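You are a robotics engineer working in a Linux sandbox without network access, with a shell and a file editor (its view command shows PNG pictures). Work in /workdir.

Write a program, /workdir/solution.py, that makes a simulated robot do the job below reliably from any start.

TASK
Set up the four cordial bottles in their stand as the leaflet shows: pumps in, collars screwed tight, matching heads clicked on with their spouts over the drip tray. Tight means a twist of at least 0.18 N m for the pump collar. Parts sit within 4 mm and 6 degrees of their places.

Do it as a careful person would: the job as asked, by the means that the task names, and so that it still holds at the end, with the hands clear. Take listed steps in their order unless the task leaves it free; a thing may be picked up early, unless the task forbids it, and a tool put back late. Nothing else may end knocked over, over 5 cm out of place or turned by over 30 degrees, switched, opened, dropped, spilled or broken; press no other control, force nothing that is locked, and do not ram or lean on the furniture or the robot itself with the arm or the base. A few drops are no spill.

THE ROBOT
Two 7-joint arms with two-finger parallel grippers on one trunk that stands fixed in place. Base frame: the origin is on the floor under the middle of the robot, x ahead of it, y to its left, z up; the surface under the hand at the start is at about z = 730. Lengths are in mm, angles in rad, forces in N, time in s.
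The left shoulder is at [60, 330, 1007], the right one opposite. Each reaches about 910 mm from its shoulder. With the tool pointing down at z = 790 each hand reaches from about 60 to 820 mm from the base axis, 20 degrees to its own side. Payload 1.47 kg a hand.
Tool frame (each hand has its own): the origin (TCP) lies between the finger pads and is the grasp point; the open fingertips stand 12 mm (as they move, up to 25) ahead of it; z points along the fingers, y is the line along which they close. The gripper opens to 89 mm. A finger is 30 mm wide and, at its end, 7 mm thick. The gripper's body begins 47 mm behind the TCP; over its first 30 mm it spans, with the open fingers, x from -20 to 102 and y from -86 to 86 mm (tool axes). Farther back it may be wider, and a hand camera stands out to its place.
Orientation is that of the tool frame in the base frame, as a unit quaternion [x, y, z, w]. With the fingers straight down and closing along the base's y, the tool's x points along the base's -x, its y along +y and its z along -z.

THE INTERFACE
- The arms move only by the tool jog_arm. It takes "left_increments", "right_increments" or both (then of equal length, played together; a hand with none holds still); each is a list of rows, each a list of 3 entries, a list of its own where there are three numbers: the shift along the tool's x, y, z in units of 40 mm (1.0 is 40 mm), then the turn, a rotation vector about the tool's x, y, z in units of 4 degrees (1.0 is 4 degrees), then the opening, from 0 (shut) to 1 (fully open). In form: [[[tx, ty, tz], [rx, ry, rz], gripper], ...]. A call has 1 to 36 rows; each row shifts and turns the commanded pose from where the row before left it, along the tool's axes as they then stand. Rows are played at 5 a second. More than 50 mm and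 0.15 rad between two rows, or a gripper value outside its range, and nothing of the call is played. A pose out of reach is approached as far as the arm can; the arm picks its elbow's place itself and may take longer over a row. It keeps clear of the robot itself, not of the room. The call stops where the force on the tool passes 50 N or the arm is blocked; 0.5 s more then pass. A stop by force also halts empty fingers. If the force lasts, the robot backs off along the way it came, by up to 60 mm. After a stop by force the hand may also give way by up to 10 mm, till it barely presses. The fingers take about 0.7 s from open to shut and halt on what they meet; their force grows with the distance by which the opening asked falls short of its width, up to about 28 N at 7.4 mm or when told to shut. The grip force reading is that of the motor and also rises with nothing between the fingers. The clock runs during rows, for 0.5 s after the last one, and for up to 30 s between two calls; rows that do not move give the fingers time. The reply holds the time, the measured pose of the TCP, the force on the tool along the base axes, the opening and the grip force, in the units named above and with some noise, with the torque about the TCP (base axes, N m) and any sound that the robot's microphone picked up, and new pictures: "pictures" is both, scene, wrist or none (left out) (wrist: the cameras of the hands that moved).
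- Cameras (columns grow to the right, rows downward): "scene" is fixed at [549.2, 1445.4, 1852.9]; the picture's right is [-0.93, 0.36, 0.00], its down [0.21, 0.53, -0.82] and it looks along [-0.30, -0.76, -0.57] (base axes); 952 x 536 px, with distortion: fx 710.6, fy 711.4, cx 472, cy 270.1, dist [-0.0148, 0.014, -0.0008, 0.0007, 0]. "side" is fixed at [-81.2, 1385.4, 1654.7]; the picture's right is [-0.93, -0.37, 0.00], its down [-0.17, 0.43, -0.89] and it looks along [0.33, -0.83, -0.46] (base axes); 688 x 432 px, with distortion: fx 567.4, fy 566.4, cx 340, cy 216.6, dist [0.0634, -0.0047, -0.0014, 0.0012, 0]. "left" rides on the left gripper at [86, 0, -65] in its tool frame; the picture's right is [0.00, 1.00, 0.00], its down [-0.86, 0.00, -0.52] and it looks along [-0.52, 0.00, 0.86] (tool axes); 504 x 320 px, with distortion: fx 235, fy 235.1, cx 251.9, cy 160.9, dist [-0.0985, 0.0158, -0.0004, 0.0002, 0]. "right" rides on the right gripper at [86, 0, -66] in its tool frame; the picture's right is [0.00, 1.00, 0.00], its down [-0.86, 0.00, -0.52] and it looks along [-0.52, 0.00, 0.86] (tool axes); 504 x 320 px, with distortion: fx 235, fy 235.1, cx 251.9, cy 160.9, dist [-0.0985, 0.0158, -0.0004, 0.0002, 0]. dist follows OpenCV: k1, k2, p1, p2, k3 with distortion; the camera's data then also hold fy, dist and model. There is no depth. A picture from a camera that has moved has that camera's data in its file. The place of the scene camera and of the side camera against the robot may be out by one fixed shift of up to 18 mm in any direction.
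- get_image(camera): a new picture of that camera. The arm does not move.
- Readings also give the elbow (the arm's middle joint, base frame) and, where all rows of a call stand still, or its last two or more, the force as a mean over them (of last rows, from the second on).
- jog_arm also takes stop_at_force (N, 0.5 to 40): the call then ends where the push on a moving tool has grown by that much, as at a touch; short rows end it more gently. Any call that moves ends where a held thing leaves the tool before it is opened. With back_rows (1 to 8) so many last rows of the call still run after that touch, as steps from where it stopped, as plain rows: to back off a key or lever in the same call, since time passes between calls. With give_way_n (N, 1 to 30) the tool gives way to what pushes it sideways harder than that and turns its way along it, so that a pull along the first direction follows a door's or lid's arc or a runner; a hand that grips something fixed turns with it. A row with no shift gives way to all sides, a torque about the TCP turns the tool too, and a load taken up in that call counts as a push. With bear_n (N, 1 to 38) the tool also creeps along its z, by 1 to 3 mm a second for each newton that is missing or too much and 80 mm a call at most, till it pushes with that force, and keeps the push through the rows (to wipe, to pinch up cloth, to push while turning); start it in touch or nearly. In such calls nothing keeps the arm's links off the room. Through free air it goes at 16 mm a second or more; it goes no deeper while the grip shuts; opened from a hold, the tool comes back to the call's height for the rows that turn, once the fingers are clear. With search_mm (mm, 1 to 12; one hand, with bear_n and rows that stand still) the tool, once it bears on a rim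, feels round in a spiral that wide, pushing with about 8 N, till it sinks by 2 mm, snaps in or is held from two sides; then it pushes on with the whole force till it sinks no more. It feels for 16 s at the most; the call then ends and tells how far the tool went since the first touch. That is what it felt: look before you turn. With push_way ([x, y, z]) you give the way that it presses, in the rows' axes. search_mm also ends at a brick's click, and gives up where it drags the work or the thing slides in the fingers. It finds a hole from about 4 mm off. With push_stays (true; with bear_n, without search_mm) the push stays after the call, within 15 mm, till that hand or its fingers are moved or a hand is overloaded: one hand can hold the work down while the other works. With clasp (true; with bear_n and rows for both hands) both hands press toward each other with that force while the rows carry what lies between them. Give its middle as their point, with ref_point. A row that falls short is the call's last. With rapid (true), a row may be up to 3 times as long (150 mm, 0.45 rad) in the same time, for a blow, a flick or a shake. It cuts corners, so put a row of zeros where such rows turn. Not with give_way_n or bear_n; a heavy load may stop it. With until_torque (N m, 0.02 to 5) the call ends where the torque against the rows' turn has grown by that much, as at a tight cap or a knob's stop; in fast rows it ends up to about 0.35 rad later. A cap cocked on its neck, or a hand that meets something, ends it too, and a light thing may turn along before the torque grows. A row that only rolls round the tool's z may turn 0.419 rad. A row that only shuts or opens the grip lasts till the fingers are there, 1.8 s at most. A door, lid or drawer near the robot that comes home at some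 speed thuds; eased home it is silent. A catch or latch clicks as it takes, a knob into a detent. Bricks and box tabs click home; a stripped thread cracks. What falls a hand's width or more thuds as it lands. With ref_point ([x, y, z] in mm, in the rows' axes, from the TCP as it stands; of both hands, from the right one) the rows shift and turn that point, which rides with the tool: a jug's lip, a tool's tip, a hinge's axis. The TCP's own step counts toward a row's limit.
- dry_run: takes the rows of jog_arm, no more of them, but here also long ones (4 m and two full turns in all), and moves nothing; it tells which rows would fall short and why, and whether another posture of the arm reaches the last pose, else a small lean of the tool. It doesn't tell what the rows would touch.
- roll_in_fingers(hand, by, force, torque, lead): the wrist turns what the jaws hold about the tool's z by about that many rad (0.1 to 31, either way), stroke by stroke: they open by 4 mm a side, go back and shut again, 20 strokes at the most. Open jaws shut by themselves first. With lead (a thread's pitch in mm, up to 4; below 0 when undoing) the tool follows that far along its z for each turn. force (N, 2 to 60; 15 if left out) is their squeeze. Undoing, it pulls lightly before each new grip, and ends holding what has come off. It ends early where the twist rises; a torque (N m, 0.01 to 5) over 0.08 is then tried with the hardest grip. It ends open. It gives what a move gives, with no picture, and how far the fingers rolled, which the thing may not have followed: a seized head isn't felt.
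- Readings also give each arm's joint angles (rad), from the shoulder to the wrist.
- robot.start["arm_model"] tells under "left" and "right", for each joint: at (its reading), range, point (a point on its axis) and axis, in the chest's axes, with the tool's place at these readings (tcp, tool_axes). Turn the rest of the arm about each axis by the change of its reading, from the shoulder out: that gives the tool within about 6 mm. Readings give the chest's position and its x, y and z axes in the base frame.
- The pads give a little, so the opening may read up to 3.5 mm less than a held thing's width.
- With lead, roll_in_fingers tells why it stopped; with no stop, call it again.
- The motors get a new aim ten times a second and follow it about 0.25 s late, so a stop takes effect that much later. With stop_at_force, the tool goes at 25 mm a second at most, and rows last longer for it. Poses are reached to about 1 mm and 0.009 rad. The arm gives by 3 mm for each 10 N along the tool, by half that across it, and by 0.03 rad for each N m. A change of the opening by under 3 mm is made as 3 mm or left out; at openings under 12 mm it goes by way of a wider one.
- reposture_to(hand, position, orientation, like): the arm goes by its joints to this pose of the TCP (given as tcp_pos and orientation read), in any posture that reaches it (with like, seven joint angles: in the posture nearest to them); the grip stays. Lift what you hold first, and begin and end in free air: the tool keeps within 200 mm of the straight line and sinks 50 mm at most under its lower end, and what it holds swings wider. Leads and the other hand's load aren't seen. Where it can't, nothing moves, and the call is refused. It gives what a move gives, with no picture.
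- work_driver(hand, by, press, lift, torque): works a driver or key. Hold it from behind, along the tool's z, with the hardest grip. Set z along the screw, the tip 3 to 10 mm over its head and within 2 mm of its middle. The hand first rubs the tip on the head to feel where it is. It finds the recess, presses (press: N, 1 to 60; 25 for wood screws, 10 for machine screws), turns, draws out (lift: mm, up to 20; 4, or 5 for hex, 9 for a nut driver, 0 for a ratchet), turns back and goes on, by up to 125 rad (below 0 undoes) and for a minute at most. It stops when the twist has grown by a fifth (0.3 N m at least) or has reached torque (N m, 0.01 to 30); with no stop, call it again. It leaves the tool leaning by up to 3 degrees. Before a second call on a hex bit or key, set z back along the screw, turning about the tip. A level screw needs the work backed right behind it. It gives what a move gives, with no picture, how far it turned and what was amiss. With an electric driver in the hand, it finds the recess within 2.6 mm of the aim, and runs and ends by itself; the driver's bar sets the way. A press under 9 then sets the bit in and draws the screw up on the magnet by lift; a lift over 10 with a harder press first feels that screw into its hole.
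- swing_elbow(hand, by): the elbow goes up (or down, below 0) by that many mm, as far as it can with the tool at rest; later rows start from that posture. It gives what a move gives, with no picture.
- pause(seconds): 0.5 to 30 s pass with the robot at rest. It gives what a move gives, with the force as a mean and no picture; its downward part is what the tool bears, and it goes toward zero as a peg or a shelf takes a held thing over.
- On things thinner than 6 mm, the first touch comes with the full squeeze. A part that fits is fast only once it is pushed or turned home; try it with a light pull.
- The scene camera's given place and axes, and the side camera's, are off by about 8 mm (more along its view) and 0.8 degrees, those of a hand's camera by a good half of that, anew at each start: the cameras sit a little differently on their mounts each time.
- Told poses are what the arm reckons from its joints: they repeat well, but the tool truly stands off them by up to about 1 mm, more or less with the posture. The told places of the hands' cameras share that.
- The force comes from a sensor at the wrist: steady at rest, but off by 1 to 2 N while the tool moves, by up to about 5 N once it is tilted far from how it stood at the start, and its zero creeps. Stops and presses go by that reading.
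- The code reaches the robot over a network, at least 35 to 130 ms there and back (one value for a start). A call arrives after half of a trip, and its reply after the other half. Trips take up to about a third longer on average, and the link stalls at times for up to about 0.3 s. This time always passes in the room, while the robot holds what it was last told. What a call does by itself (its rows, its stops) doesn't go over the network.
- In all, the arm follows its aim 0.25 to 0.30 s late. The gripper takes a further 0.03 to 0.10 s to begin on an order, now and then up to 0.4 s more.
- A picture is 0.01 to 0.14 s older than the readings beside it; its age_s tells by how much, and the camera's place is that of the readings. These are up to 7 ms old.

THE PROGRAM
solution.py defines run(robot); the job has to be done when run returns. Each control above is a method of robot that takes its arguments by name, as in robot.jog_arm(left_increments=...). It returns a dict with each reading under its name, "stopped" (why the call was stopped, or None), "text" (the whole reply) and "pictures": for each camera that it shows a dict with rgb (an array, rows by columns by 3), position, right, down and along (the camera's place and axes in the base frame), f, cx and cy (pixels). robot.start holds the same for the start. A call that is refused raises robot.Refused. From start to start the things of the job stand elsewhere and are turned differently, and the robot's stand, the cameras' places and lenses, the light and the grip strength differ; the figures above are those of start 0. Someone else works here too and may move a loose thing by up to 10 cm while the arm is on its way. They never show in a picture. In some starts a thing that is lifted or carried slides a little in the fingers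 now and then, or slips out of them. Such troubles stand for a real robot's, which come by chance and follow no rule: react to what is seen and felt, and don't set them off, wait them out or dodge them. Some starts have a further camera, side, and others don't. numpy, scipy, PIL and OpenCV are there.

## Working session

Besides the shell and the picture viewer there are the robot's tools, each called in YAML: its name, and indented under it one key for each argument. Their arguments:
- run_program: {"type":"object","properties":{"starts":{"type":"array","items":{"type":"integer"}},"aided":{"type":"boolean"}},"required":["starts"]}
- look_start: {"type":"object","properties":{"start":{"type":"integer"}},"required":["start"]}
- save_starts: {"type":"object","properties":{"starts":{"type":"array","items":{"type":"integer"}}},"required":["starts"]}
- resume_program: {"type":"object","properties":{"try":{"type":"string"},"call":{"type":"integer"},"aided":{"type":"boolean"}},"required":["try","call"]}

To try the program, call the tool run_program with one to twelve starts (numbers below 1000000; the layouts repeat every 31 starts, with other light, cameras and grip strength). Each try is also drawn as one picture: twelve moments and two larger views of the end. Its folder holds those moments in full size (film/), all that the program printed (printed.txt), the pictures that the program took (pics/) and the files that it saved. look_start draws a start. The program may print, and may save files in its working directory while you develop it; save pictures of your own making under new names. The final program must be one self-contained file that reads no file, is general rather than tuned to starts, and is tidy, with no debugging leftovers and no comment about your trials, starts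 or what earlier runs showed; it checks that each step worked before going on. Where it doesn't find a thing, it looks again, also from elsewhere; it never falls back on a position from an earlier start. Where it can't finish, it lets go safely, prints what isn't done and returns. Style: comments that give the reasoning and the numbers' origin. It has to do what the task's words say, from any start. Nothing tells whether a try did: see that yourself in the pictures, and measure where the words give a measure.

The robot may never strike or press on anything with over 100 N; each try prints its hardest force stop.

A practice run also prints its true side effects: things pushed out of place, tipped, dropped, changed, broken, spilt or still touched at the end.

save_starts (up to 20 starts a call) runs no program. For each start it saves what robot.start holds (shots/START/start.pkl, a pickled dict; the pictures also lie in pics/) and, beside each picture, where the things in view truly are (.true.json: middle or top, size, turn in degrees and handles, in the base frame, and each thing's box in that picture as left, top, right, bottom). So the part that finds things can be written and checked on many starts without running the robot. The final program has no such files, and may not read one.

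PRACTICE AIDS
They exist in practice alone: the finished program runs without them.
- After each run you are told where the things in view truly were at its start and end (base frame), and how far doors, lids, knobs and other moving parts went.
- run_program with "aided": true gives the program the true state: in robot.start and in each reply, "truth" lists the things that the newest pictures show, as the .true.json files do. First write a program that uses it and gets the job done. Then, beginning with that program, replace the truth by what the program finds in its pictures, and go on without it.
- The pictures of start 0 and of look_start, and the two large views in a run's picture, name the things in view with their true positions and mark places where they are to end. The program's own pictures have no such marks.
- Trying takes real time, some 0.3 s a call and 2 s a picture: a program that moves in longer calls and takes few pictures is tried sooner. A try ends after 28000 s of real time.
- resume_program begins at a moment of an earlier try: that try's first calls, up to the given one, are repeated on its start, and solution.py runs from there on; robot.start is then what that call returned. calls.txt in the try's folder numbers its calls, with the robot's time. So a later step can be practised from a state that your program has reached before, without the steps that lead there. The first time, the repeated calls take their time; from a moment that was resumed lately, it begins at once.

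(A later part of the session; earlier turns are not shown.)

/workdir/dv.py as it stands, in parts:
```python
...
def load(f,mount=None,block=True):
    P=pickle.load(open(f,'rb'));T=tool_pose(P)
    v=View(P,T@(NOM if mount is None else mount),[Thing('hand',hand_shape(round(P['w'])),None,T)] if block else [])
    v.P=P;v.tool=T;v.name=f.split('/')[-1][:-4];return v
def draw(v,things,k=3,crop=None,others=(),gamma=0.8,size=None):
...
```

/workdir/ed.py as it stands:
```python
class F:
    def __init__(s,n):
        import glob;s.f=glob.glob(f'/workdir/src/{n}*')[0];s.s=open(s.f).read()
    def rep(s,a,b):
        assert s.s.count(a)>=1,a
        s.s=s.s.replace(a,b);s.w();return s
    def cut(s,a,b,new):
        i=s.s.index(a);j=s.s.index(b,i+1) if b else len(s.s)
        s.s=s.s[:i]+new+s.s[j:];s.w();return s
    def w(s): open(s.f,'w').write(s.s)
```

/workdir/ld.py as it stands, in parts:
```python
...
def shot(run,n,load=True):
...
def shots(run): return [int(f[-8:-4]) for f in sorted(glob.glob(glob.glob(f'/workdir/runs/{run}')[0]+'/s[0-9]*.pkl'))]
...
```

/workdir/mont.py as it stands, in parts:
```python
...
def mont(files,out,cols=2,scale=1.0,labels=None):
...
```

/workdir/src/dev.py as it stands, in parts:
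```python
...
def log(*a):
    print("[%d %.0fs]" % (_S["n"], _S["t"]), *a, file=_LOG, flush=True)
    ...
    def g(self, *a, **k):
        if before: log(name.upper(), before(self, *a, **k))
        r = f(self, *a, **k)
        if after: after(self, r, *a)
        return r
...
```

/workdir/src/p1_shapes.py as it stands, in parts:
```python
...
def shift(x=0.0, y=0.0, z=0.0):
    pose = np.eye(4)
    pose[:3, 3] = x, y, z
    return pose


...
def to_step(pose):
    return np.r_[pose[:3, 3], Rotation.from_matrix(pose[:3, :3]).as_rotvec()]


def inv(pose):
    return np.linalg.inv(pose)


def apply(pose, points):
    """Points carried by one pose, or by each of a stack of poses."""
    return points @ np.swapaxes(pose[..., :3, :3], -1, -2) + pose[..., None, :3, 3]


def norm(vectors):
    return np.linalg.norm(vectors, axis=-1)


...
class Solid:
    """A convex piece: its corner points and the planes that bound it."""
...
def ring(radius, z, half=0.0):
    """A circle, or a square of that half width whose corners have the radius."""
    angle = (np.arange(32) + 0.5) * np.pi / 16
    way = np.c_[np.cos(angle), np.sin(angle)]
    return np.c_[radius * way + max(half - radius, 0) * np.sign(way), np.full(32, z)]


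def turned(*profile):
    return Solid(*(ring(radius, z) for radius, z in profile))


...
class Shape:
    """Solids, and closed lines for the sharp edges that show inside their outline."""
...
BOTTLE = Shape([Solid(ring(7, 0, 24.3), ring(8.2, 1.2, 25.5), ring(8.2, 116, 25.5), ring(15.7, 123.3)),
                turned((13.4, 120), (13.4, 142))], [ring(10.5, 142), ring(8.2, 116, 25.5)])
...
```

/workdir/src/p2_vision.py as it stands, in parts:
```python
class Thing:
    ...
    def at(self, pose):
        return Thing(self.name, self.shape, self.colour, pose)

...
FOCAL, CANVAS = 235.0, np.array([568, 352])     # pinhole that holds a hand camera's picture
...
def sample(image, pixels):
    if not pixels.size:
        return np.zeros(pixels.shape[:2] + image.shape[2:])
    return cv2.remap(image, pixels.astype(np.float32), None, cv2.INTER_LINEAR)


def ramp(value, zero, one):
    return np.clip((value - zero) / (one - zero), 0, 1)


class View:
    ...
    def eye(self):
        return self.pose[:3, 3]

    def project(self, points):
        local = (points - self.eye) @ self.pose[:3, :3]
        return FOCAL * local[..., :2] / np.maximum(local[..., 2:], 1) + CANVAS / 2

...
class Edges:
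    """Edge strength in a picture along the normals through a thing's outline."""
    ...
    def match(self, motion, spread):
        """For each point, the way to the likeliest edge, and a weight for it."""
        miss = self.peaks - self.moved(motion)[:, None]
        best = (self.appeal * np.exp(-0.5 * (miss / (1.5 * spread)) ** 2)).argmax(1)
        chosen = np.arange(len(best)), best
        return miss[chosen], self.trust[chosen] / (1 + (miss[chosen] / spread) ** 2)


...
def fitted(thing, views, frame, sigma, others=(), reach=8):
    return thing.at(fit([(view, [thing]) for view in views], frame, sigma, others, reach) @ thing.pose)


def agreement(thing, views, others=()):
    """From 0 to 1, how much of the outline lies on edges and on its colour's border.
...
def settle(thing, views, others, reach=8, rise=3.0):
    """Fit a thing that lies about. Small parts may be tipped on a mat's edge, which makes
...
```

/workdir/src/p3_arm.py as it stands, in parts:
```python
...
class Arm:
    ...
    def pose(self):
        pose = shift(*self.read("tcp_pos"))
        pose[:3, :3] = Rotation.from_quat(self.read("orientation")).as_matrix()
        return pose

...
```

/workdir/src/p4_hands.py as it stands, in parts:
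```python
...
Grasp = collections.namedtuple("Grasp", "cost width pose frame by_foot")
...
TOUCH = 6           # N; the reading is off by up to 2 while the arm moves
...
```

```bash
cd /workdir; cat > mis.sh <<'EOF'
# mis.sh rundir N : context before each mishap
grep -v ' stock ' runs/$1/log.txt | grep -B${2:-6} MISHAP | sed 's/the force on the tool changed by as much as was asked.*/TOUCH/' | cut -c1-${3:-200}
EOF
for s in 19 2 5 9; do echo == $s; grep -E "down:|MISHAP|INSTALL" runs/013_start$s/log.txt | cut -c1-100 | sed 's/ F \[.*//; s/cpu.*//' | awk '/INSTALL/{printf "\n"} {printf "%s ",$0}'; echo; done
```

```text
== 19

[28 54s] INSTALL teal bottle -> teal  [48 117s]   down: left 3.9 lateral [ 0.6 -0.1] [55 126s]   down: left 3.9 lateral [-0.2 -0.1] [62 136s]   down: left 3.8 lateral [-0.5 -0. ] [63 137s] MISHAP the teal bottle does not go into its seat 
[87 190s] INSTALL teal bottle -> teal  [97 209s]   down: left 3.8 lateral [0.2 0. ] [104 218s]   down: left 3.8 lateral [-0.5  0.1] [111 228s]   down: left 3.6 lateral [ 0.2 -0.1] [112 229s] MISHAP the teal bottle does not go into its seat 
[136 282s] INSTALL teal bottle -> teal  [146 301s]   down: left 3.5 lateral [-0.2 -0.3] 
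[149 304s] INSTALL green bottle -> green  [171 333s]   down: left 8.0 lateral [ 0.1 -0.8] [178 342s]   down: left 2.4 lateral [-0.1 -1.3] 
[181 345s] INSTALL red bottle -> red  [203 378s]   down: left 2.9 lateral [ 0.1 -1.7] 
[206 381s] INSTALL yellow bottle -> yellow  [228 411s]   down: left 3.8 lateral [0.5 0.2] [235 420s]   down: left 3.5 lateral [ 0.7 -0.5] 
[238 423s] INSTALL pump -> teal  [261 471s]   down: left -0.2 lateral [-0.  -0.2] 
[264 474s] INSTALL pump -> green  [283 508s]   down: left -0.0 lateral [-0.4  0.9] 
[286 511s] INSTALL pump -> red  [306 546s]   down: left -0.3 lateral [0.2 0.6] 
[309 549s] INSTALL pump -> yellow  [329 581s]   down: left -0.2 lateral [0.1 0.6] 
[332 584s] INSTALL collar -> teal  [352 627s]   down: left 0.6 lateral [1.2 0.4] 
[365 700s] INSTALL collar -> green  [386 743s]   down: left 1.3 lateral [0.6 1. ] 
[399 816s] INSTALL collar -> red  [405 839s] MISHAP the collar is not where it was 
[433 892s] INSTALL collar -> yellow  [437 914s] MISHAP the collar is not where it was 
== 2

[28 55s] INSTALL teal bottle -> teal  [48 116s]   down: left 2.9 lateral [ 0.1 -0.4] 
[51 119s] INSTALL green bottle -> green  [72 152s]   down: left 1.8 lateral [ 0.4 -0.4] 
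[75 154s] INSTALL red bottle -> red  [97 186s]   down: left 1.7 lateral [ 1.2 -0.3] 
[100 189s] INSTALL yellow bottle -> yellow  [122 219s]   down: left 43.5 lateral [0.8 0.1] [129 225s]   down: left 43.4 lateral [ 1.2 -0. ] [137 238s]   down: left 43.4 lateral [-0.1 -0.5] [139 246s] MISHAP the yellow bottle does not go into its seat 
[163 296s] INSTALL yellow bottle -> yellow  [173 311s]   down: left 42.9 lateral [0.2 0.6] [180 318s]   down: left 43.0 lateral [-0.8 -0.2] [188 334s]   down: left 39.5 lateral [ 0.9 -0.1] 
[193 357s] INSTALL pump -> teal  [216 399s]   down: left -4.2 lateral [1.  0.7] 
[219 403s] INSTALL pump -> green  [241 440s]   down: left -0.2 lateral [ 0.2 -0.4] 
[244 443s] INSTALL pump -> red  [264 475s]   down: left -2.7 lateral [ 0.  -0.2] 
[267 478s] INSTALL pump -> yellow  [287 508s]   down: left -3.1 lateral [ 0.4 -0.7] 
[290 511s] INSTALL collar -> teal  [310 553s]   down: left 0.2 lateral [0.5 0.4] 
[324 631s] INSTALL collar -> green  [335 662s] MISHAP the right arm refused a move: it found no way there; nothing moved 
== 5

[28 59s] INSTALL teal bottle -> teal  [48 119s]   down: left 1.6 lateral [ 0.7 -0.9] 
[51 122s] INSTALL green bottle -> green  [73 152s]   down: left 1.5 lateral [0.3 0.9] 
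[76 155s] INSTALL red bottle -> red  [98 190s]   down: left 0.9 lateral [ 1.1 -0.4] 
[101 193s] INSTALL yellow bottle -> yellow  [123 224s]   down: left 1.1 lateral [-0.1  0.6] 
[126 227s] INSTALL pump -> teal  [148 268s]   down: left 0.1 lateral [0.8 1. ] 
[151 271s] INSTALL pump -> green  [155 285s] MISHAP the pump is not where it was 
[183 344s] INSTALL pump -> red  [186 357s] MISHAP the pump is not where it was 
[214 415s] INSTALL pump -> yellow  [217 427s] MISHAP the pump is not where it was 
[245 485s] INSTALL pump -> green  [248 498s] MISHAP the pump is not where it was 
== 9

[28 57s] INSTALL teal bottle -> teal  [48 116s]   down: left 1.8 lateral [ 0.7 -0.5] 
[51 119s] INSTALL green bottle -> green  [73 150s]   down: left 3.7 lateral [ 0.1 -1.6] [80 159s]   down: left 3.6 lateral [ 0.6 -1.7] [87 168s]   down: left 3.8 lateral [-0. -2.] [88 170s] MISHAP the green bottle does not go into its seat 
[112 221s] INSTALL green bottle -> green  [122 240s]   down: left 3.6 lateral [ 0.5 -0.2] [129 249s]   down: left 3.4 lateral [-0.  -0.4] 
[132 252s] INSTALL red bottle -> red  [155 292s]   down: left -2.2 lateral [ 0.5 -1. ] 
[158 295s] INSTALL yellow bottle -> yellow  [179 332s]   down: left 3.5 lateral [ 0.5 -0.6] [186 341s]   down: left 3.4 lateral [ 0.2 -0.2] 
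[189 344s] INSTALL pump -> teal  [212 387s]   down: left -2.5 lateral [-0.2  0.1] 
[215 391s] INSTALL pump -> green  [228 413s] MISHAP a pose is out of the right arm's reach 
[257 477s] INSTALL pump -> green  [266 498s]   down: left -3.2 lateral [0.3 0.3] 
[269 501s] INSTALL pump -> red  [289 534s]   down: left -2.9 lateral [ 0.4 -0.2] 
[293 538s] INSTALL pump -> yellow  [313 572s]   down: left -2.8 lateral [ 0.3 -0.4] 
[316 575s] INSTALL collar -> teal  [336 613s]   down: left 1.1 lateral [0.6 0.1] 
[349 685s] INSTALL collar -> green  [354 705s] MISHAP the collar is not where it was 
[382 760s] INSTALL collar -> red  [388 784s] MISHAP the collar is not where it was 
```

```bash
cd /workdir && bash mis.sh 013_start19 42 | head -44
```

```text
[35 98s]      . l jog_  (403.6 504.7 842.2 y175.2 t0.4) w 52.1 F [0.  0.3 0.2] T [-0.05  0.01  0.01] 
[36 99s]      . l jog_  (403.6 504.6 906.8 y175.2 t0.3) w 52.1 F [ 0.3 -0.1 -0.8] T [0.02 0.06 0.  ] 
[37 100s]      . l jog_  (404.0 504.6 906.8 y175.2 t0.4) w 52.1 F [ 0.4  0.  -0.6] T [0.   0.07 0.01] 
[37 100s]   hold#3 teal bottle change [-0.2 0.1 3.8 | 0.0 0.3 -0.3] vs nominal [0.0 0.1 3.5 | 0.0 -0.0 -0.3] agr 0.29 ERR [ 1.1 -0.3  3.4] tilt 0
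[37 100s] PLACE left cost 0.1 grasp 0.0 foot 0 tool (494.4 183.3 848.4 y-178.9 t0.0) way [0. 0. 1.]
[38 102s]      . l repo  (404.4 504.5 1037.4 y175.2 t0.4) w 52.1 F [ 0.2 -0.1 -1.2] T [0.02 0.02 0.01] 
[39 105s]      . l repo  (481.7 186.5 1043.1 y-179.0 t0.2) w 52.1 F [ 0.5  0.1 -0.8] T [-0.01  0.07  0.01] 
[40 107s]      . l repo  (482.4 185.1 914.2 y-179.0 t0.2) w 52.1 F [ 0.2  0.1 -1.2] T [-0.02  0.01  0.01] 
[41 108s]      . l jog_  (482.2 185.2 913.9 y-179.0 t0.2) w 52.1 F [ 0.2  0.1 -1. ] T [-0.02  0.02  0.  ] 
[41 108s]   hold#4 teal bottle change [0.0 -0.0 0.0 | -0.0 0.0 -0.1] vs nominal [0.1 0.1 3.5 | 0.0 -0.0 -0.4] agr 0.37 ERR [1.  0.1 3.5] tilt 1
[41 108s]   refit#5 stand (469.1 78.8 730.0 y-89.2 t0.0) d [ 0.9  0.9 -0. ] agr [0.4] ERR [ 0.1  0.8 -0. ] tilt 0
[42 110s]      . l repo  (495.5 184.1 913.4 y-179.0 t0.3) w 52.1 F [ 0.3  0.2 -1. ] T [-0.03  0.04  0.01] 
[43 110s]      . l jog_  (495.5 184.1 901.1 y-179.0 t0.4) w 52.1 F [ 1.3 -0.1 -0.4] T [ 0.02  0.19 -0.01] 
[44 111s]      . l jog_  (495.8 184.1 900.8 y-179.0 t0.4) w 52.1 F [ 0.8 -0.1 -0.8] T [0.01 0.11 0.01] 
[44 111s]   hold#6 teal bottle change [-0.0 -0.1 0.0 | -0.0 0.0 0.0] vs nominal [0.0 -0.0 3.5 | 0.0 -0.0 -0.4] agr 0.29 ERR [0.9 0.  3.4] tilt 0
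[44 111s]   refit#7 stand (469.2 78.8 730.0 y-89.2 t0.0) d [ 0.1  0.  -0. ] agr [0.41] ERR [ 0.2  0.8 -0. ] tilt 0
[45 113s]      . l jog_ {'stop_at_force': 6} (495.0 184.5 897.6 y-178.4 t0.3) w 52.1 F [ 0.5  0.2 -0.8] T [-0.01  0.07  0.03] 
[46 114s]      . l jog_ {'stop_at_force': 6} (495.4 184.3 894.5 y-179.0 t0.4) w 52.1 F [ 0.2 -0.2 -0.7] T [0.04 0.02 0.02] 
[47 115s]      . l jog_ {'stop_at_force': 6} (495.1 184.0 891.9 y-179.0 t0.2) w 52.1 F [ 0.5  0.  -1.1] T [0.01 0.06 0.01] 
[48 117s]      . l jog_ {'stop_at_force': 6} (496.0 184.0 852.3 y-179.0 t0.1) w 52.1 F [ 1.  -0.1  0.3] T [0.08 0.04 0.01] stopped in row 3 (left hand): TOUCH
[48 117s]   down: left 3.9 lateral [ 0.6 -0.1] F [ 0.5 -0.1  1.4]
[49 119s]      . l jog_  (495.1 184.3 913.7 y-179.0 t0.2) w 52.1 F [ 0.7  0.  -1.2] T [0.   0.09 0.01] 
[50 120s]      . l jog_  (495.3 184.3 900.7 y-179.0 t0.3) w 52.1 F [ 0.1  0.  -0.9] T [-0.01  0.01  0.02] 
[51 120s]      . l jog_  (495.5 184.2 900.8 y-179.0 t0.4) w 52.1 F [ 0.3 -0.1 -0.7] T [0.01 0.03 0.02] 
[51 120s]   hold#8 teal bottle change [0.1 -0.0 0.0 | -0.0 0.0 0.0] vs nominal [0.1 -0.1 3.5 | 0.0 -0.0 -0.4] agr 0.29 ERR [0.6 0.2 4.4] tilt 0
[51 120s]   refit#9 stand (468.6 79.0 730.0 y-89.1 t0.0) d [-0.6  0.1 -0. ] agr [0.38] ERR [ 0.6  1.  -0. ] tilt 0
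[52 122s]      . l jog_ {'stop_at_force': 6} (494.9 183.1 896.8 y-178.5 t0.5) w 52.1 F [ 0.4  0.2 -0.9] T [-0.02  0.06  0.02] 
[53 123s]      . l jog_ {'stop_at_force': 6} (494.3 185.0 894.9 y-179.0 t0.2) w 52.1 F [ 0.5  0.3 -1.1] T [-0.04  0.06  0.01] 
[54 124s]      . l jog_ {'stop_at_force': 6} (494.5 183.9 891.9 y-179.0 t0.3) w 52.1 F [ 0.3  0.6 -0.9] T [-0.1   0.05  0.02] 
[55 126s]      . l jog_ {'stop_at_force': 6} (494.4 184.2 852.3 y-178.5 t0.3) w 52.1 F [0.5 0.2 0. ] T [-0.02  0.09  0.02] stopped in row 3 (left hand): TOUCH
[55 126s]   down: left 3.9 lateral [-0.2 -0.1] F [ 0.2 -0.4  0.9]
[56 128s]      . l jog_  (495.4 184.2 913.1 y-178.5 t0.3) w 52.1 F [ 0.8  0.4 -1.6] T [-0.06  0.11  0.01] 
[57 129s]      . l jog_  (494.0 184.5 901.1 y-179.0 t0.3) w 52.1 F [ 0.4  0.  -0.9] T [-0.01  0.06  0.01] 
[58 130s]      . l jog_  (494.0 184.5 901.1 y-179.0 t0.3) w 52.1 F [ 0.5  0.1 -1.2] T [-0.03  0.06  0.01] 
[58 130s]   hold#10 teal bottle change [0.0 -0.0 0.0 | -0.0 0.0 0.0] vs nominal [0.1 -0.1 3.5 | 0.0 -0.0 -0.3] agr 0.31 ERR [ 0.7 -0.4  3.7] tilt 1
[58 130s]   refit#11 stand (468.2 78.9 730.0 y-89.1 t0.0) d [-0.4 -0.1 -0. ] agr [0.38] ERR [ 0.2  0.9 -0. ] tilt 0
[59 131s]      . l jog_ {'stop_at_force': 6} (494.3 184.4 897.6 y-178.5 t0.3) w 52.1 F [ 0.   0.2 -0.7] T [-0.03  0.    0.02] 
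[60 132s]      . l jog_ {'stop_at_force': 6} (494.5 184.6 894.0 y-178.5 t0.3) w 52.1 F [ 0.1  0.4 -0.8] T [-0.06  0.01  0.01] 
[61 133s]      . l jog_ {'stop_at_force': 6} (494.8 184.5 892.0 y-179.0 t0.3) w 52.1 F [ 0.5  0.1 -1.1] T [-0.02  0.07  0.01] 
[62 136s]      . l jog_ {'stop_at_force': 6} (493.6 184.2 852.2 y-178.9 t0.4) w 52.1 F [0.4 0.  0.7] T [-0.02  0.05  0.02] stopped in row 3 (left hand): TOUCH
[62 136s]   down: left 3.8 lateral [-0.5 -0. ] F [-0.1 -0.1  1.8]
[63 137s]      . l jog_  (493.5 184.0 913.2 y-178.9 t0.4) w 52.1 F [ 0.7  0.3 -1.1] T [-0.04  0.12  0.02] 
[63 137s] MISHAP the teal bottle does not go into its seat
--
```

```bash
cd /workdir && for s in 19 5 9; do grep -v ' stock ' runs/013_start$s/log.txt | grep -v '\]      \.' | grep -B3 "MISHAP.*not where"| cut -c1-170 | grep -v INSTALL; done; grep "stock collar" runs/013_start9/log.txt | head -4; grep "stock pump" runs/013_start5/log.txt | head -5;  bash mis.sh 013_start2 6 | tail -7
```

```text
[401 830s] TAKE collar left cost 15.5 grasp 5.0 foot 0 tool (533.6 -143.0 766.9 y30.0 t15.0) way [0. 0. 1.]
[405 839s]   refit#149 collar (536.4 -142.0 736.0 y0.0 t0.0) d [ 0.9 -0.1  0. ] agr [0.21 0.17] ERR [ 0.4 -0.   0.5] tilt 0
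[405 839s] MISHAP the collar is not where it was
[433 892s] TAKE collar left cost 15.5 grasp 5.0 foot 0 tool (533.6 -142.6 766.9 y30.0 t15.0) way [0. 0. 1.]
[437 914s]   refit#150 collar (536.4 -142.3 736.0 y0.0 t0.0) d [ 0.9 -0.8 -0. ] agr [0.21 0.16] ERR [ 0.4 -0.3  0.5] tilt 0
[437 914s] MISHAP the collar is not where it was
[152 279s] TAKE pump right cost 15.2 grasp 10.5 foot 0 tool (695.8 -217.0 901.3 y-169.3 t30.0) way [0. 0. 1.]
[155 285s]   refit#45 pump rack (701.8 -185.0 736.0 y90.7 t0.0) d [ 0.  0. -0.] agr [0. 0. 0. 0.] 
[155 285s]   refit#46 pump (702.1 -215.8 744.0 y90.7 t0.0) d [-0. -0. -0.] agr [0.] ERR [ 0.1  0.2 -0. ] tilt 0
[155 285s] MISHAP the pump is not where it was
--
[183 344s] TAKE pump right cost 15.2 grasp 10.5 foot 0 tool (695.1 -217.6 901.3 y-169.2 t30.0) way [0. 0. 1.]
[186 357s]   refit#47 pump rack (701.0 -185.3 736.0 y90.8 t0.0) d [-0.  0.  0.] agr [0. 0. 0. 0.] 
[186 357s]   refit#48 pump (701.4 -216.4 744.0 y90.8 t0.0) d [-0.  0.  0.] agr [0.] ERR [-0.6 -0.4 -0. ] tilt 0
[186 357s] MISHAP the pump is not where it was
--
[214 415s] TAKE pump right cost 10.6 grasp 7.5 foot 0 tool (698.1 -216.3 900.4 y-169.2 t15.0) way [0. 0. 1.]
[217 427s]   refit#49 pump rack (700.9 -184.6 736.0 y90.8 t0.0) d [ 0.  0. -0.] agr [0. 0. 0. 0.] 
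[217 427s]   refit#50 pump (701.2 -215.7 744.0 y90.8 t0.0) d [-0.  0. -0.] agr [0.] ERR [-0.8  0.3 -0. ] tilt 0
[217 427s] MISHAP the pump is not where it was
--
[245 485s] TAKE pump right cost 15.2 grasp 10.5 foot 0 tool (695.4 -218.1 901.3 y-169.1 t30.0) way [0. 0. 1.]
[248 498s]   refit#51 pump rack (701.0 -185.5 736.0 y90.9 t0.0) d [-0.  0.  0.] agr [0. 0. 0. 0.] 
[248 498s]   refit#52 pump (701.7 -216.9 744.0 y90.9 t0.0) d [0. 0. 0.] agr [0.] ERR [-0.3 -0.9 -0. ] tilt 0
[248 498s] MISHAP the pump is not where it was
[350 698s] TAKE collar left cost 10.4 grasp 0.0 foot 0 tool (506.9 -170.3 763.9 y120.0 t0.0) way [0. 0. 1.]
[354 705s]   refit#120 collar (507.0 -170.4 736.0 y-0.0 t0.0) d [ 0.1 -0.2 -0. ] agr [0.2  0.15] ERR [0.  0.6 0.5] tilt 0
[354 705s] MISHAP the collar is not where it was
--
[382 760s] TAKE collar left cost 10.5 grasp 0.0 foot 0 tool (507.0 -170.3 763.9 y45.0 t0.0) way [0. 0. 1.]
[386 781s]   refit#121 collar (507.1 -170.8 736.0 y-0.0 t0.0) d [ 0.1 -0.5 -0. ] agr [0.32 0.26] ERR [0.1 0.2 0.5] tilt 0
[388 784s]   refit#122 collar (507.1 -170.6 736.0 y-0.0 t0.0) d [0.1 0.2 0. ] agr [0.26 0.24] ERR [0.1 0.4 0.5] tilt 0
[388 784s] MISHAP the collar is not where it was
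[28 57s]    stock collar (506.9 -170.3 736.0 y-0.0 t0.0) agr 0.59 ERR [-0.1  0.7  0.5] tilt 0
[28 57s]    stock collar (451.9 -421.5 734.6 y0.1 t15.3) agr 0.59 ERR [ 0.  -0.  -0.2] tilt 17
[28 57s]    stock collar (338.1 -363.5 734.9 y-0.2 t16.1) agr 0.58 ERR [-0.5  0.4 -0. ] tilt 17
[28 57s]    stock collar (415.0 -363.5 736.0 y-0.0 t0.0) agr 0.46 ERR [0.  0.5 0.5] tilt 0
[28 59s]    stock pump rack (701.4 -185.5 736.0 y90.9 t0.0) agr 0.68 
[28 59s]    stock pump (703.1 -278.8 744.0 y90.9 t0.0) agr 0.56 ERR [ 0.1 -0.8 -0. ] tilt 0
[28 59s]    stock pump (701.8 -216.3 744.0 y90.9 t0.0) agr 0.55 ERR [-0.2 -0.3 -0. ] tilt 0
[28 59s]    stock pump (700.8 -154.5 744.0 y90.9 t0.0) agr 0.54 ERR [-0.2  0.5  0. ] tilt 0
[28 59s]    stock pump (700.5 -92.7 744.0 y90.9 t0.0) agr 0.53 ERR [0.5 0.3 0. ] tilt 0
[332 658s]      . r jog_ {'stop_at_force': 6} (597.4 -114.1 767.7 y-165.6 t44.9) w 52.0 F [ 0.4 -0.7  0.9] T [0.04 0.13 0.1 ] 
[333 660s]      . r jog_  (597.4 -114.0 767.7 y-165.6 t44.9) w 35.2 F [ 0.3 -0.6  1. ] T [0.02 0.13 0.08] 
[334 661s]      . r jog_  (553.0 -126.3 812.9 y-165.6 t44.8) w 35.2 F [ 0.1 -0.5  0.5] T [0.03 0.07 0.06] 
[335 662s]      . r jog_  (553.5 -126.0 812.9 y-165.6 t44.9) w 35.2 F [ 0.1 -0.4  0.6] T [0.02 0.08 0.06] 
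[335 662s]   hold#119 collar change [-0.6 -0.1 -0.0 | 0.0 0.0 0.0] vs nominal [-0.9 -0.1 -0.2 | 0.0 0.1 0.0] agr 0.11 ERR [ 0.4  0.2 -0.3] tilt 0
[335 662s] PLACE right cost 10.5 grasp 9.0 foot 0 tool (559.1 63.4 911.7 y-101.6 t44.9) way [0. 0. 1.]
[335 662s] MISHAP the right arm refused a move: it found no way there; nothing moved
```

```bash
cd /workdir && python3 - <<'EOF'
from ld import *
ims=[]
for r,n in (('013_start5',155),('013_start9',354),('013_start9',388),('013_start19',405),('013_start2',335),('013_start19',37)):
    v=shot(r,n,False); im=draw(v,[t for t in v.T],1.6); im[cv2.resize(v.clear,im.shape[1::-1])==0]//=2; ims+=[im]
mont(ims,'v/a.png',2)
EOF
```

```text
(no output)
```

View /workdir/v/a.png

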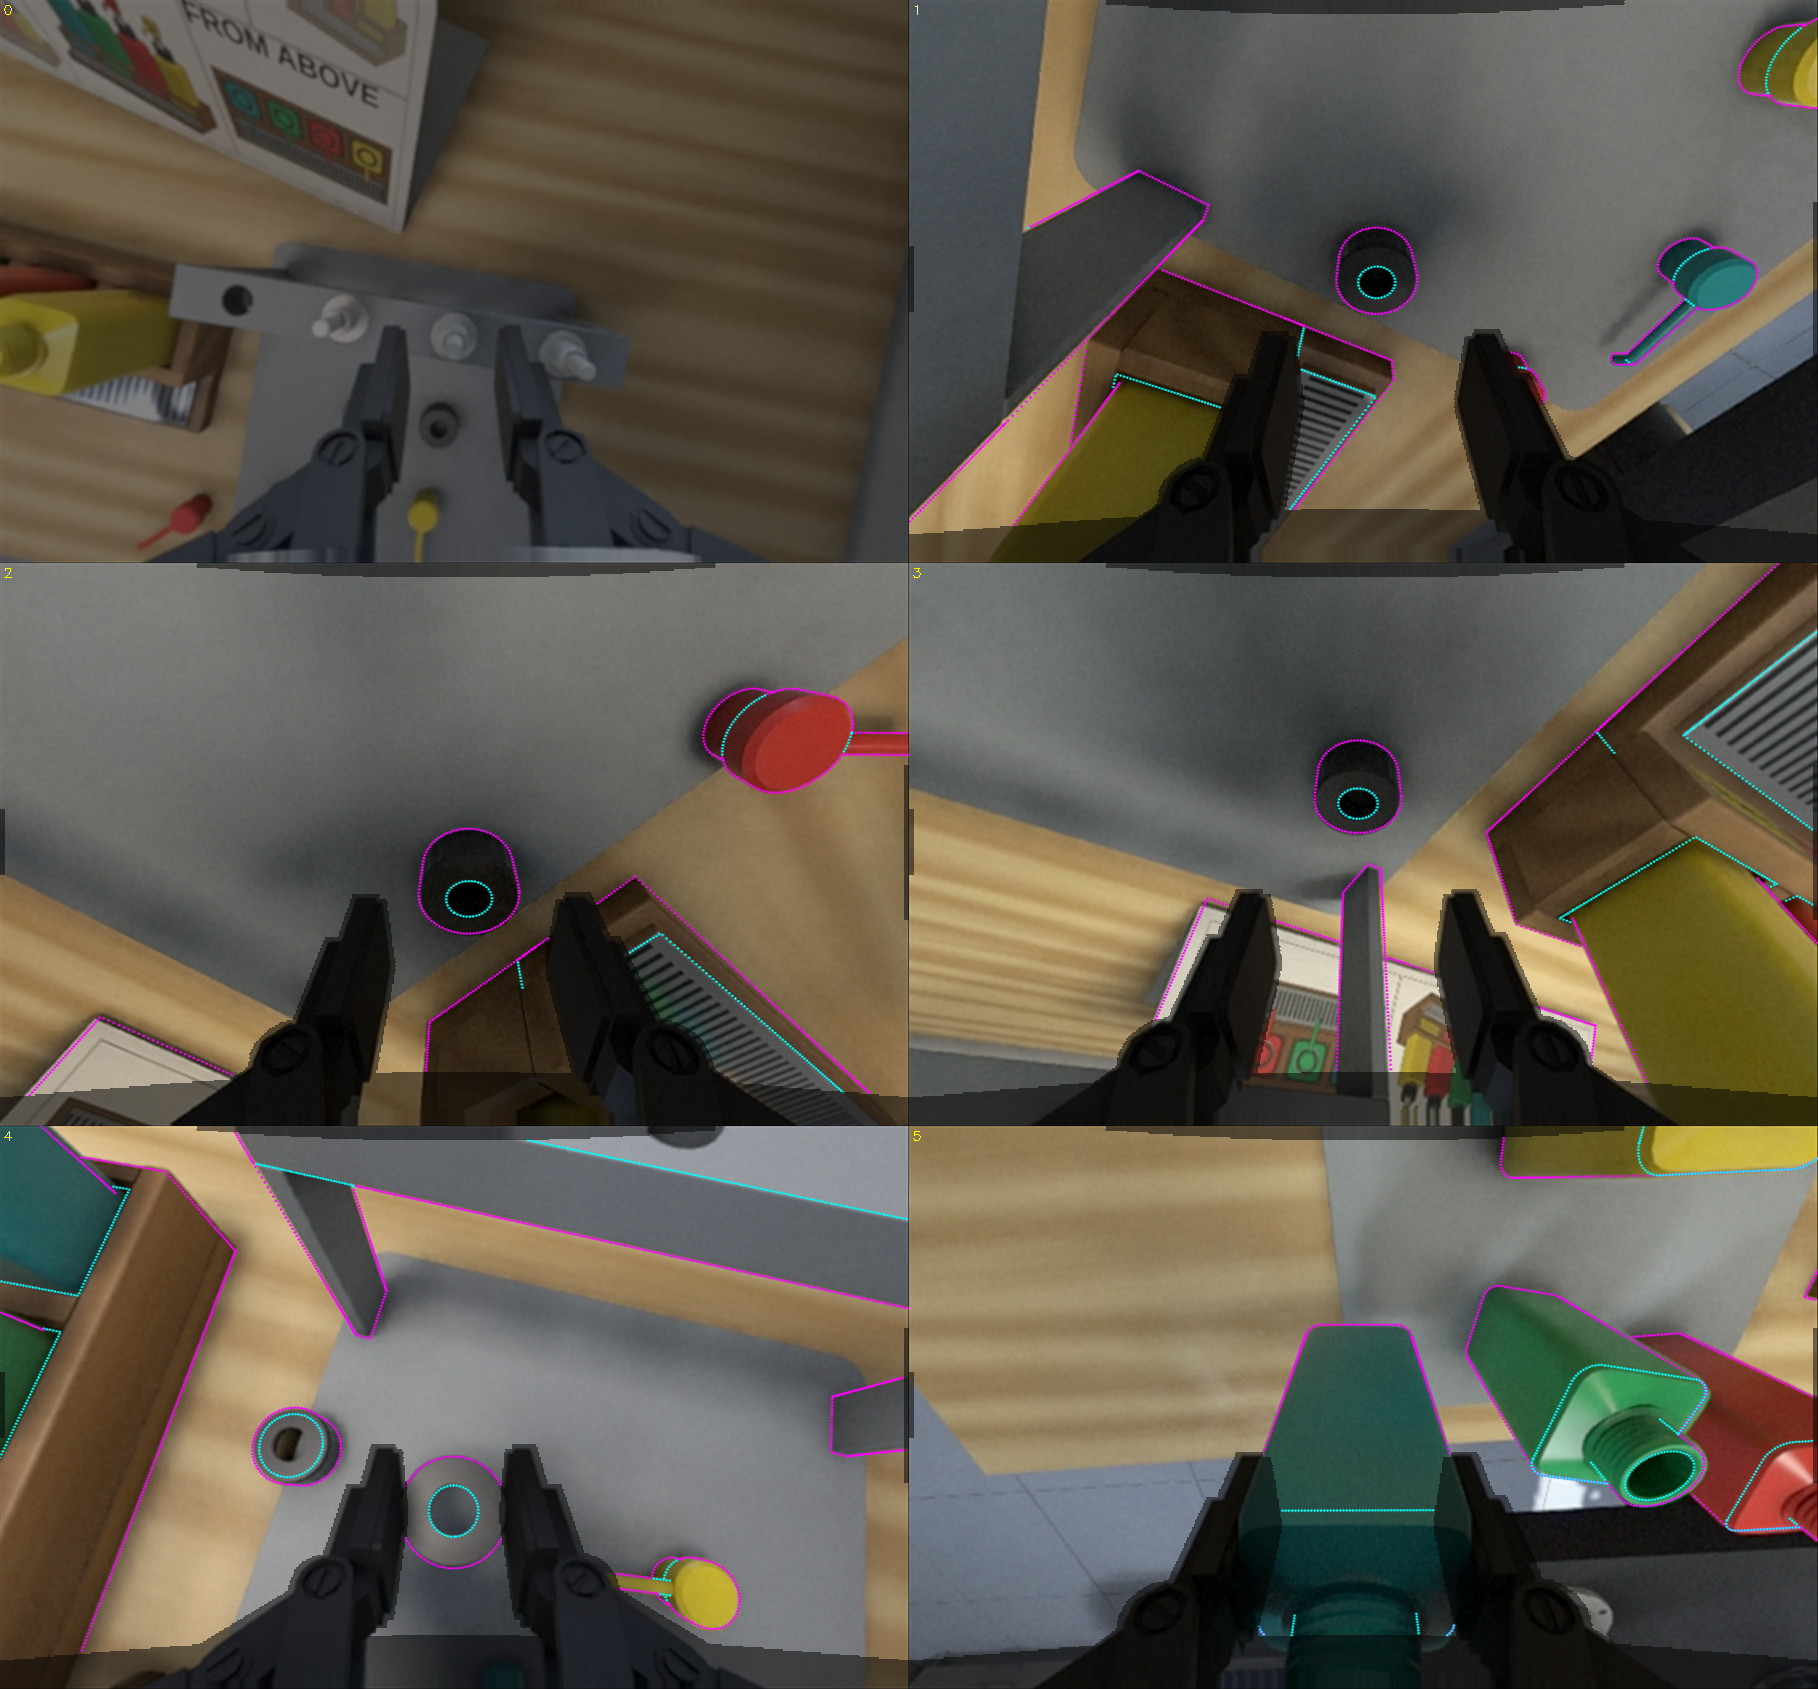

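```bash
cd /workdir && python3 - <<'EOF'
from ld import *
import re
ims=[]
for r in ('013_start19','013_start2','013_start5','013_start9'):
    k=0
    for n in shots(r)[9:40]:
        v=shot(r,n,False);D=v.D
        if D['load'] is None: prev=v;new=True;continue
        if not new or v.T[D['load']].shape is not BOTTLE: continue
        new=False;k+=1
        if k>3: break
        b=v.T[D['load']];g=Grasp(*D['grasp'])
        e=Edges(b,v,(),8);loc=apply(inv(b.pose),e.points)
        row='%s %d %s'%(r,n,b.name)
        for nm,sel,d in (('bottom',(loc[:,2]<3)&(abs(loc[:,1])<15),(0,1)),('shoulder',(abs(loc[:,2]-116)<.1)&(abs(loc[:,1])<15)&(loc[:,0]<0),(0,1)),('left',(loc[:,1]>20)&(loc[:,2]>10)&(loc[:,2]<80),(1,0)),('right',(loc[:,1]<-20)&(loc[:,2]>10)&(loc[:,2]<80),(1,0))):
            if sel.sum()<3: continue
            sg=np.sign(e.normals[sel]@d).mean();pr=e.strength[sel].mean(0);i=pr[1:-1].argmax()+1
            o=e.offsets[i]+.25*(pr[i+1]-pr[i-1])/(2*pr[i]-pr[i-1]-pr[i+1])
            row+=' %s %.1f(%.2f)'%(nm,o*sg,pr[i])
        frame=b.pose@g.frame;t=fitted(b,[v],frame,(1,.2,0,0,0,.02),(),8)
        print(row,'agr %.2f %.2f'%(agreement(b,[v]),agreement(t,[v])),to_step(inv(frame)@t.pose@g.frame)[:3].round(1))
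EOF
```

```text
013_start19 37 teal bottle bottom 0.6(0.13) shoulder 9.1(0.05) left 0.5(0.20) right 0.0(0.20) agr 0.17 0.19 [-0.1  0.   0. ]
013_start19 90 teal bottle bottom -0.5(0.12) shoulder 0.0(0.14) left 0.0(0.11) right 0.2(0.08) agr 0.36 0.36 [0. 0. 0.]
013_start19 139 teal bottle bottom -0.9(0.11) shoulder 0.4(0.14) left 0.3(0.09) right 0.2(0.07) agr 0.34 0.34 [0.1 0.1 0. ]
013_start2 37 teal bottle bottom 0.7(0.10) shoulder 7.5(0.05) left 0.6(0.12) right 0.8(0.13) agr 0.23 0.34 [0.5 0.2 0. ]
013_start2 61 green bottle bottom -0.3(0.10) shoulder 6.6(0.05) left 0.9(0.22) right -0.2(0.08) agr 0.27 0.23 [-0.3  0.1  0. ]
013_start2 86 red bottle bottom 0.6(0.10) shoulder 7.2(0.07) left -0.2(0.19) right 0.1(0.11) agr 0.47 0.50 [0.4 0.  0. ]
013_start5 37 teal bottle bottom 0.0(0.18) shoulder 6.1(0.08) left 0.4(0.27) right -0.2(0.22) agr 0.34 0.33 [-0.3  0.  -0. ]
013_start5 62 green bottle bottom 1.9(0.12) shoulder 7.6(0.07) left -0.0(0.24) right 1.9(0.06) agr 0.20 0.28 [ 1.3  0.2 -0. ]
013_start5 87 red bottle bottom 0.7(0.17) shoulder 6.1(0.08) left 0.0(0.21) right 0.1(0.23) agr 0.43 0.45 [ 0.4  0.  -0. ]
013_start9 37 teal bottle bottom 1.0(0.12) shoulder 8.3(0.06) left -0.4(0.06) right 0.4(0.15) agr 0.39 0.43 [0.7 0.1 0. ]
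013_start9 62 green bottle bottom 0.5(0.14) shoulder 7.4(0.06) left 0.1(0.22) right -0.4(0.18) agr 0.49 0.51 [-0. -0.  0.]
013_start9 115 green bottle bottom -0.4(0.09) shoulder 0.4(0.11) left 0.1(0.20) right 0.0(0.16) agr 0.52 0.58 [0.2 0.  0. ]
```

```bash
cd /workdir && python3 - <<'EOF'
from ed import F
F('p2').rep('''        return points[(points - self.eye) @ self.pose[:3, 2] > 0.2 * norm(points - self.eye)]''','''        return points[(points - self.eye) @ self.pose[:3, 2] > 0.2 * norm(points - self.eye) + 12]''')
F('p2').rep('''return ramp(np.log(value), -0.3, -2.0) * ramp''','''return 1.6 * ramp(np.log(value), -0.3, -3.0) * ramp''')
EOF
cat > t4.py <<'EOF'
from ld import *
# shoulder ring: score over (half,z)
data=[]
for r in ('013_start19','013_start2','013_start5','013_start9'):
    N=shots(r)
    for n,m in list(zip(N,N[1:]))[9:]:
        v=shot(r,n,False);nx=pickle.load(open(f'runs/{r}/s{m:04d}.pkl','rb'))['things']
        if v.D['pose'][2,3]>1045 and v.D['load'] is None: continue
        for i in range(3,7):
            b=v.T[i]
            if norm(b.middle-v.eye)<260 and norm(v.project(b.middle)-CANVAS/2)<150:
                b=fitted(b,[v],b.pose,(1,1,0,0,0,.02),[t for t in v.T if t is not b],2)
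                ang=np.degrees(np.arctan2(norm((v.eye-b.middle)[:2])-25,v.eye[2]-b.pose[2,3]-116))
                data.append((v,b,ang))
print(len(data))
for lo,hi in((0,15),(15,30),(30,60)):
    D=[d for d in data if lo<=d[2]<hi][::2];print(lo,hi,len(D))
    for z in (115,116,117,118,119,120,121):
        row=''
        for half in np.arange(21,26.1,.5):
            tot=0
            sh=Shape([],[]) if 0 else None
            for v,b,_ in D:
                R=ring(8.2-(25.5-half)*.7,z,half);R=np.vstack([R+(np.roll(R,-1,0)-R)*k for k in(.2,.35,.5,.65,.8)]);R=R[abs(R[:,:2]).min(1)<14]
                P=apply(b.pose,R);d=norm(P-v.eye);k=d<np.percentile(d,25);P=P[k];Q=apply(b.pose,R[k]*(1.01,1.01,1))
                p=v.project(P);nn=v.project(Q)-p;nn/=norm(nn)[:,None]
                tot+=norm(sample(v.rgb,(p+nn/2)[None])-sample(v.rgb,(p-nn/2)[None])).mean()
            row+=' %3d'%(1000*tot/len(D))
        print(z,row)
print(np.arange(21,26.1,.5))
EOF
python3 - <<'EOF'
from ed import F
F('p1').rep("[ring(10.5, 142), ring(8.2, 116, 25.5)])","[ring(10.5, 142)])")
EOF
python3 t4.py
```

```text
290
0 15 13
115    8  10  15  27  42  54  54  42  30  22  18
116    9   8  13  21  37  53  58  47  32  23  19
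117    8   9  11  18  32  50  60  53  36  25  20
118    8   9   9  15  26  44  61  58  40  27  21
119    9   8  10  12  21  37  58  62  46  30  22
120    9   8  10  11  17  31  53  64  51  34  24
121    9   8   9  11  15  25  46  63  57  39  27
15 30 29
115   10  15  23  36  51  54  41  24  13  10   9
116    8  10  16  26  42  56  53  35  18  11  10
117    7   7  11  17  30  49  61  48  28  15  11
118    7   7   7  11  19  36  56  60  41  23  13
119    7   7   7   8  12  23  43  62  56  34  19
120    7   7   7   7   9  14  28  51  63  50  29
121    8   7   7   7   7  10  17  35  56  59  43
30 60 91
115   23  25  25  23  21  24  27  22  15  11   9
116   17  22  26  29  26  23  20  21  24  22  15
117   11  13  16  23  29  33  27  22  19  18  21
118   10  11  11  13  15  24  33  34  27  21  18
119   10  10  10  10  11  13  17  27  35  32  26
120   10  11  10  10  11  10  11  14  20  29  33
121    9  10  10  10  11  11  11  11  12  16  23
[21.  21.5 22.  22.5 23.  23.5 24.  24.5 25.  25.5 26. ]
```

```bash
cd /workdir && cat > t4.py <<'EOF'
from ld import *
data=[]
for r in ('013_start19','013_start2','013_start5','013_start9'):
    N=shots(r)
    for n in N[9::2]:
        v=shot(r,n,False)
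        if v.D['pose'][2,3]>1045 and v.D['load'] is None: continue
        for i in range(3,7):
            b=v.T[i]
            if norm(b.middle-v.eye)<230 and norm(v.project(b.middle)-CANVAS/2)<130: data.append((v,b))
print(len(data))
def ev(h=25.5,r=8.2,z=116,h2=25,r2=8,z2=119,line=True,z3=123.3,r3=15.7):
    sh=Shape([Solid(ring(r-1.2,0,h-1.2),ring(r,1.2,h),ring(r,z,h),ring(r2,z2,h2),ring(r3,z3)),turned((13.4,120),(13.4,142))],[ring(10.5,142)]+[ring(r2,z2,h2)]*line)
    a=[]
    for v,b in data:
        o=[t for t in v.T if t is not b];c=fitted(Thing('',sh,b.colour,b.pose),[v],b.pose,(1,1,0,0,0,.02),o,2)
        e=Edges(c,v,o,2)
        if len(e.points)>30:a.append(e.match(np.eye(4),.8)[1].mean())
    return round(np.mean(a),3)
for k in (dict(z2=116,line=False),dict(line=False),{},dict(r2=10),dict(r2=12),dict(r2=10,r=10),dict(r2=10,r=10,h=26),dict(z2=118,h2=24.4),dict(z2=118,h2=24.4,r2=10),dict(z2=120,h2=25.5,r2=9),dict(z2=117,h2=23.6),dict(z3=125),dict(z3=122)): print(k,ev(**k),flush=True)
EOF
python3 t4.py
```

```text
116
{'z2': 116, 'line': False} 0.614
{'line': False} 0.597
{} 0.514
{'r2': 10} 0.53
{'r2': 12} 0.533
{'r2': 10, 'r': 10} 0.494
{'r2': 10, 'r': 10, 'h': 26} 0.514
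{'z2': 118, 'h2': 24.4} 0.571
{'z2': 118, 'h2': 24.4, 'r2': 10} 0.557
{'z2': 120, 'h2': 25.5, 'r2': 9} 0.457
{'z2': 117, 'h2': 23.6} 0.592
{'z3': 125} 0.518
{'z3': 122} 0.51
```

```bash
cd /workdir && python3 - <<'EOF'
from ed import F
F('p1').rep("[ring(10.5, 142)])","[ring(10.5, 142), ring(8, 117.5, 23.8)])").rep("[ring(8, 19), ring(14.5, 0)]","[ring(8, 19), ring(14.5, 0)]")
EOF
cat > t5.py <<'EOF'
from ld import *
rng=np.random.default_rng(0);R=collections.defaultdict(list)
def meas(t,v,o):
    out=[]
    for bc,sp in((False,.8),(True,1.3)):
        e=Edges(t,v,o,2,bc)
        if not len(e.points): return None
        w=e.match(np.eye(4),sp)[1];out+=[w.sum()/(len(w)+20),max(w.sum()-norm((w-w.mean())@e.normals),0)/(len(w)+20)]
    return out+[np.sqrt(out[0]*out[2]),np.sqrt(out[1]*out[3])]
for r in sys.argv[1:]:
    for n in shots(r)[9:]:
        v=shot(r,n,False);L=v.D['load']
        if v.D['pose'][2,3]>1045 and L is None: continue
        for i,t in enumerate(v.T):
            if i<3 or t.pose is None: continue
            top=apply(t.pose,np.array([(0,0,t.shape.high[2]-15)]))[0]
            if norm(top-v.eye)<230 and norm(v.project(top)-CANVAS/2)<90:
                o=[x for x in v.T if x is not t and x.pose is not None]
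                kind=t.name.split()[-1]+(' held' if L==i else ' loose' if t.pose[2,3]<745 else ' seated')
                if L is not None and L!=i: continue
                m=meas(fitted(t,[v],shift(*t.middle),(2,2,0,0,0,.03),o,4),v,o)
                if m: R[kind].append(m)
                if 'loose' in kind:
                    for k in range(3):
                        a=rng.uniform(0,7);d=rng.uniform(20,50);g=t.at(shift(d*np.cos(a),d*np.sin(a))@t.pose);h=settle(g,[v],o,8,.1)
                        m=meas(h,v,o)
                        if m and norm(h.middle-g.middle)<8: R[kind+' NEG'].append(m)
print('edge, edge-1s, col, col-1s, gm, gm-1s')
for k in sorted(R):
    a=np.array(R[k]);print('%-18s'%k,len(a),'max' if 'NEG' in k else 'min',(a.max(0) if 'NEG' in k else a.min(0)).round(2),'med',np.median(a,0).round(2))
EOF
python3 t5.py 013_start19 013_start2 013_start5 013_start9
```

```text
edge, edge-1s, col, col-1s, gm, gm-1s
bottle held        3 min [0.33 0.16 0.23 0.03 0.28 0.07] med [0.5  0.47 0.52 0.47 0.51 0.47]
bottle loose       31 min [0.41 0.37 0.36 0.22 0.39 0.31] med [0.46 0.43 0.55 0.49 0.51 0.46]
bottle loose NEG   75 max [0.21 0.2  0.22 0.17 0.19 0.15] med [0.09 0.08 0.02 0.01 0.04 0.02]
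bottle seated      68 min [0.29 0.2  0.12 0.06 0.19 0.13] med [0.47 0.43 0.31 0.22 0.38 0.3 ]
collar held        13 min [0.5  0.42 0.1  0.03 0.23 0.1 ] med [0.61 0.57 0.46 0.4  0.52 0.47]
collar loose       18 min [0.41 0.39 0.15 0.13 0.3  0.26] med [0.58 0.54 0.4  0.37 0.47 0.44]
collar loose NEG   47 max [0.18 0.13 0.08 0.03 0.12 0.07] med [0.06 0.04 0.01 0.   0.02 0.01]
collar seated      16 min [0.43 0.35 0.3  0.22 0.37 0.29] med [0.54 0.49 0.42 0.36 0.48 0.43]
head loose         3 min [0.56 0.5  0.5  0.44 0.53 0.47] med [0.56 0.51 0.6  0.55 0.59 0.54]
head loose NEG     8 max [0.14 0.08 0.07 0.01 0.09 0.02] med [0.06 0.04 0.   0.   0.   0.  ]
pump held          45 min [0.43 0.36 0.52 0.44 0.48 0.4 ] med [0.53 0.48 0.61 0.57 0.57 0.53]
pump loose         42 min [0.39 0.36 0.47 0.45 0.43 0.4 ] med [0.52 0.48 0.58 0.55 0.55 0.52]
pump loose NEG     100 max [0.28 0.23 0.34 0.28 0.31 0.26] med [0.11 0.08 0.13 0.1  0.12 0.09]
pump seated        29 min [0.17 0.15 0.24 0.21 0.2  0.18] med [0.56 0.51 0.61 0.57 0.58 0.54]
```

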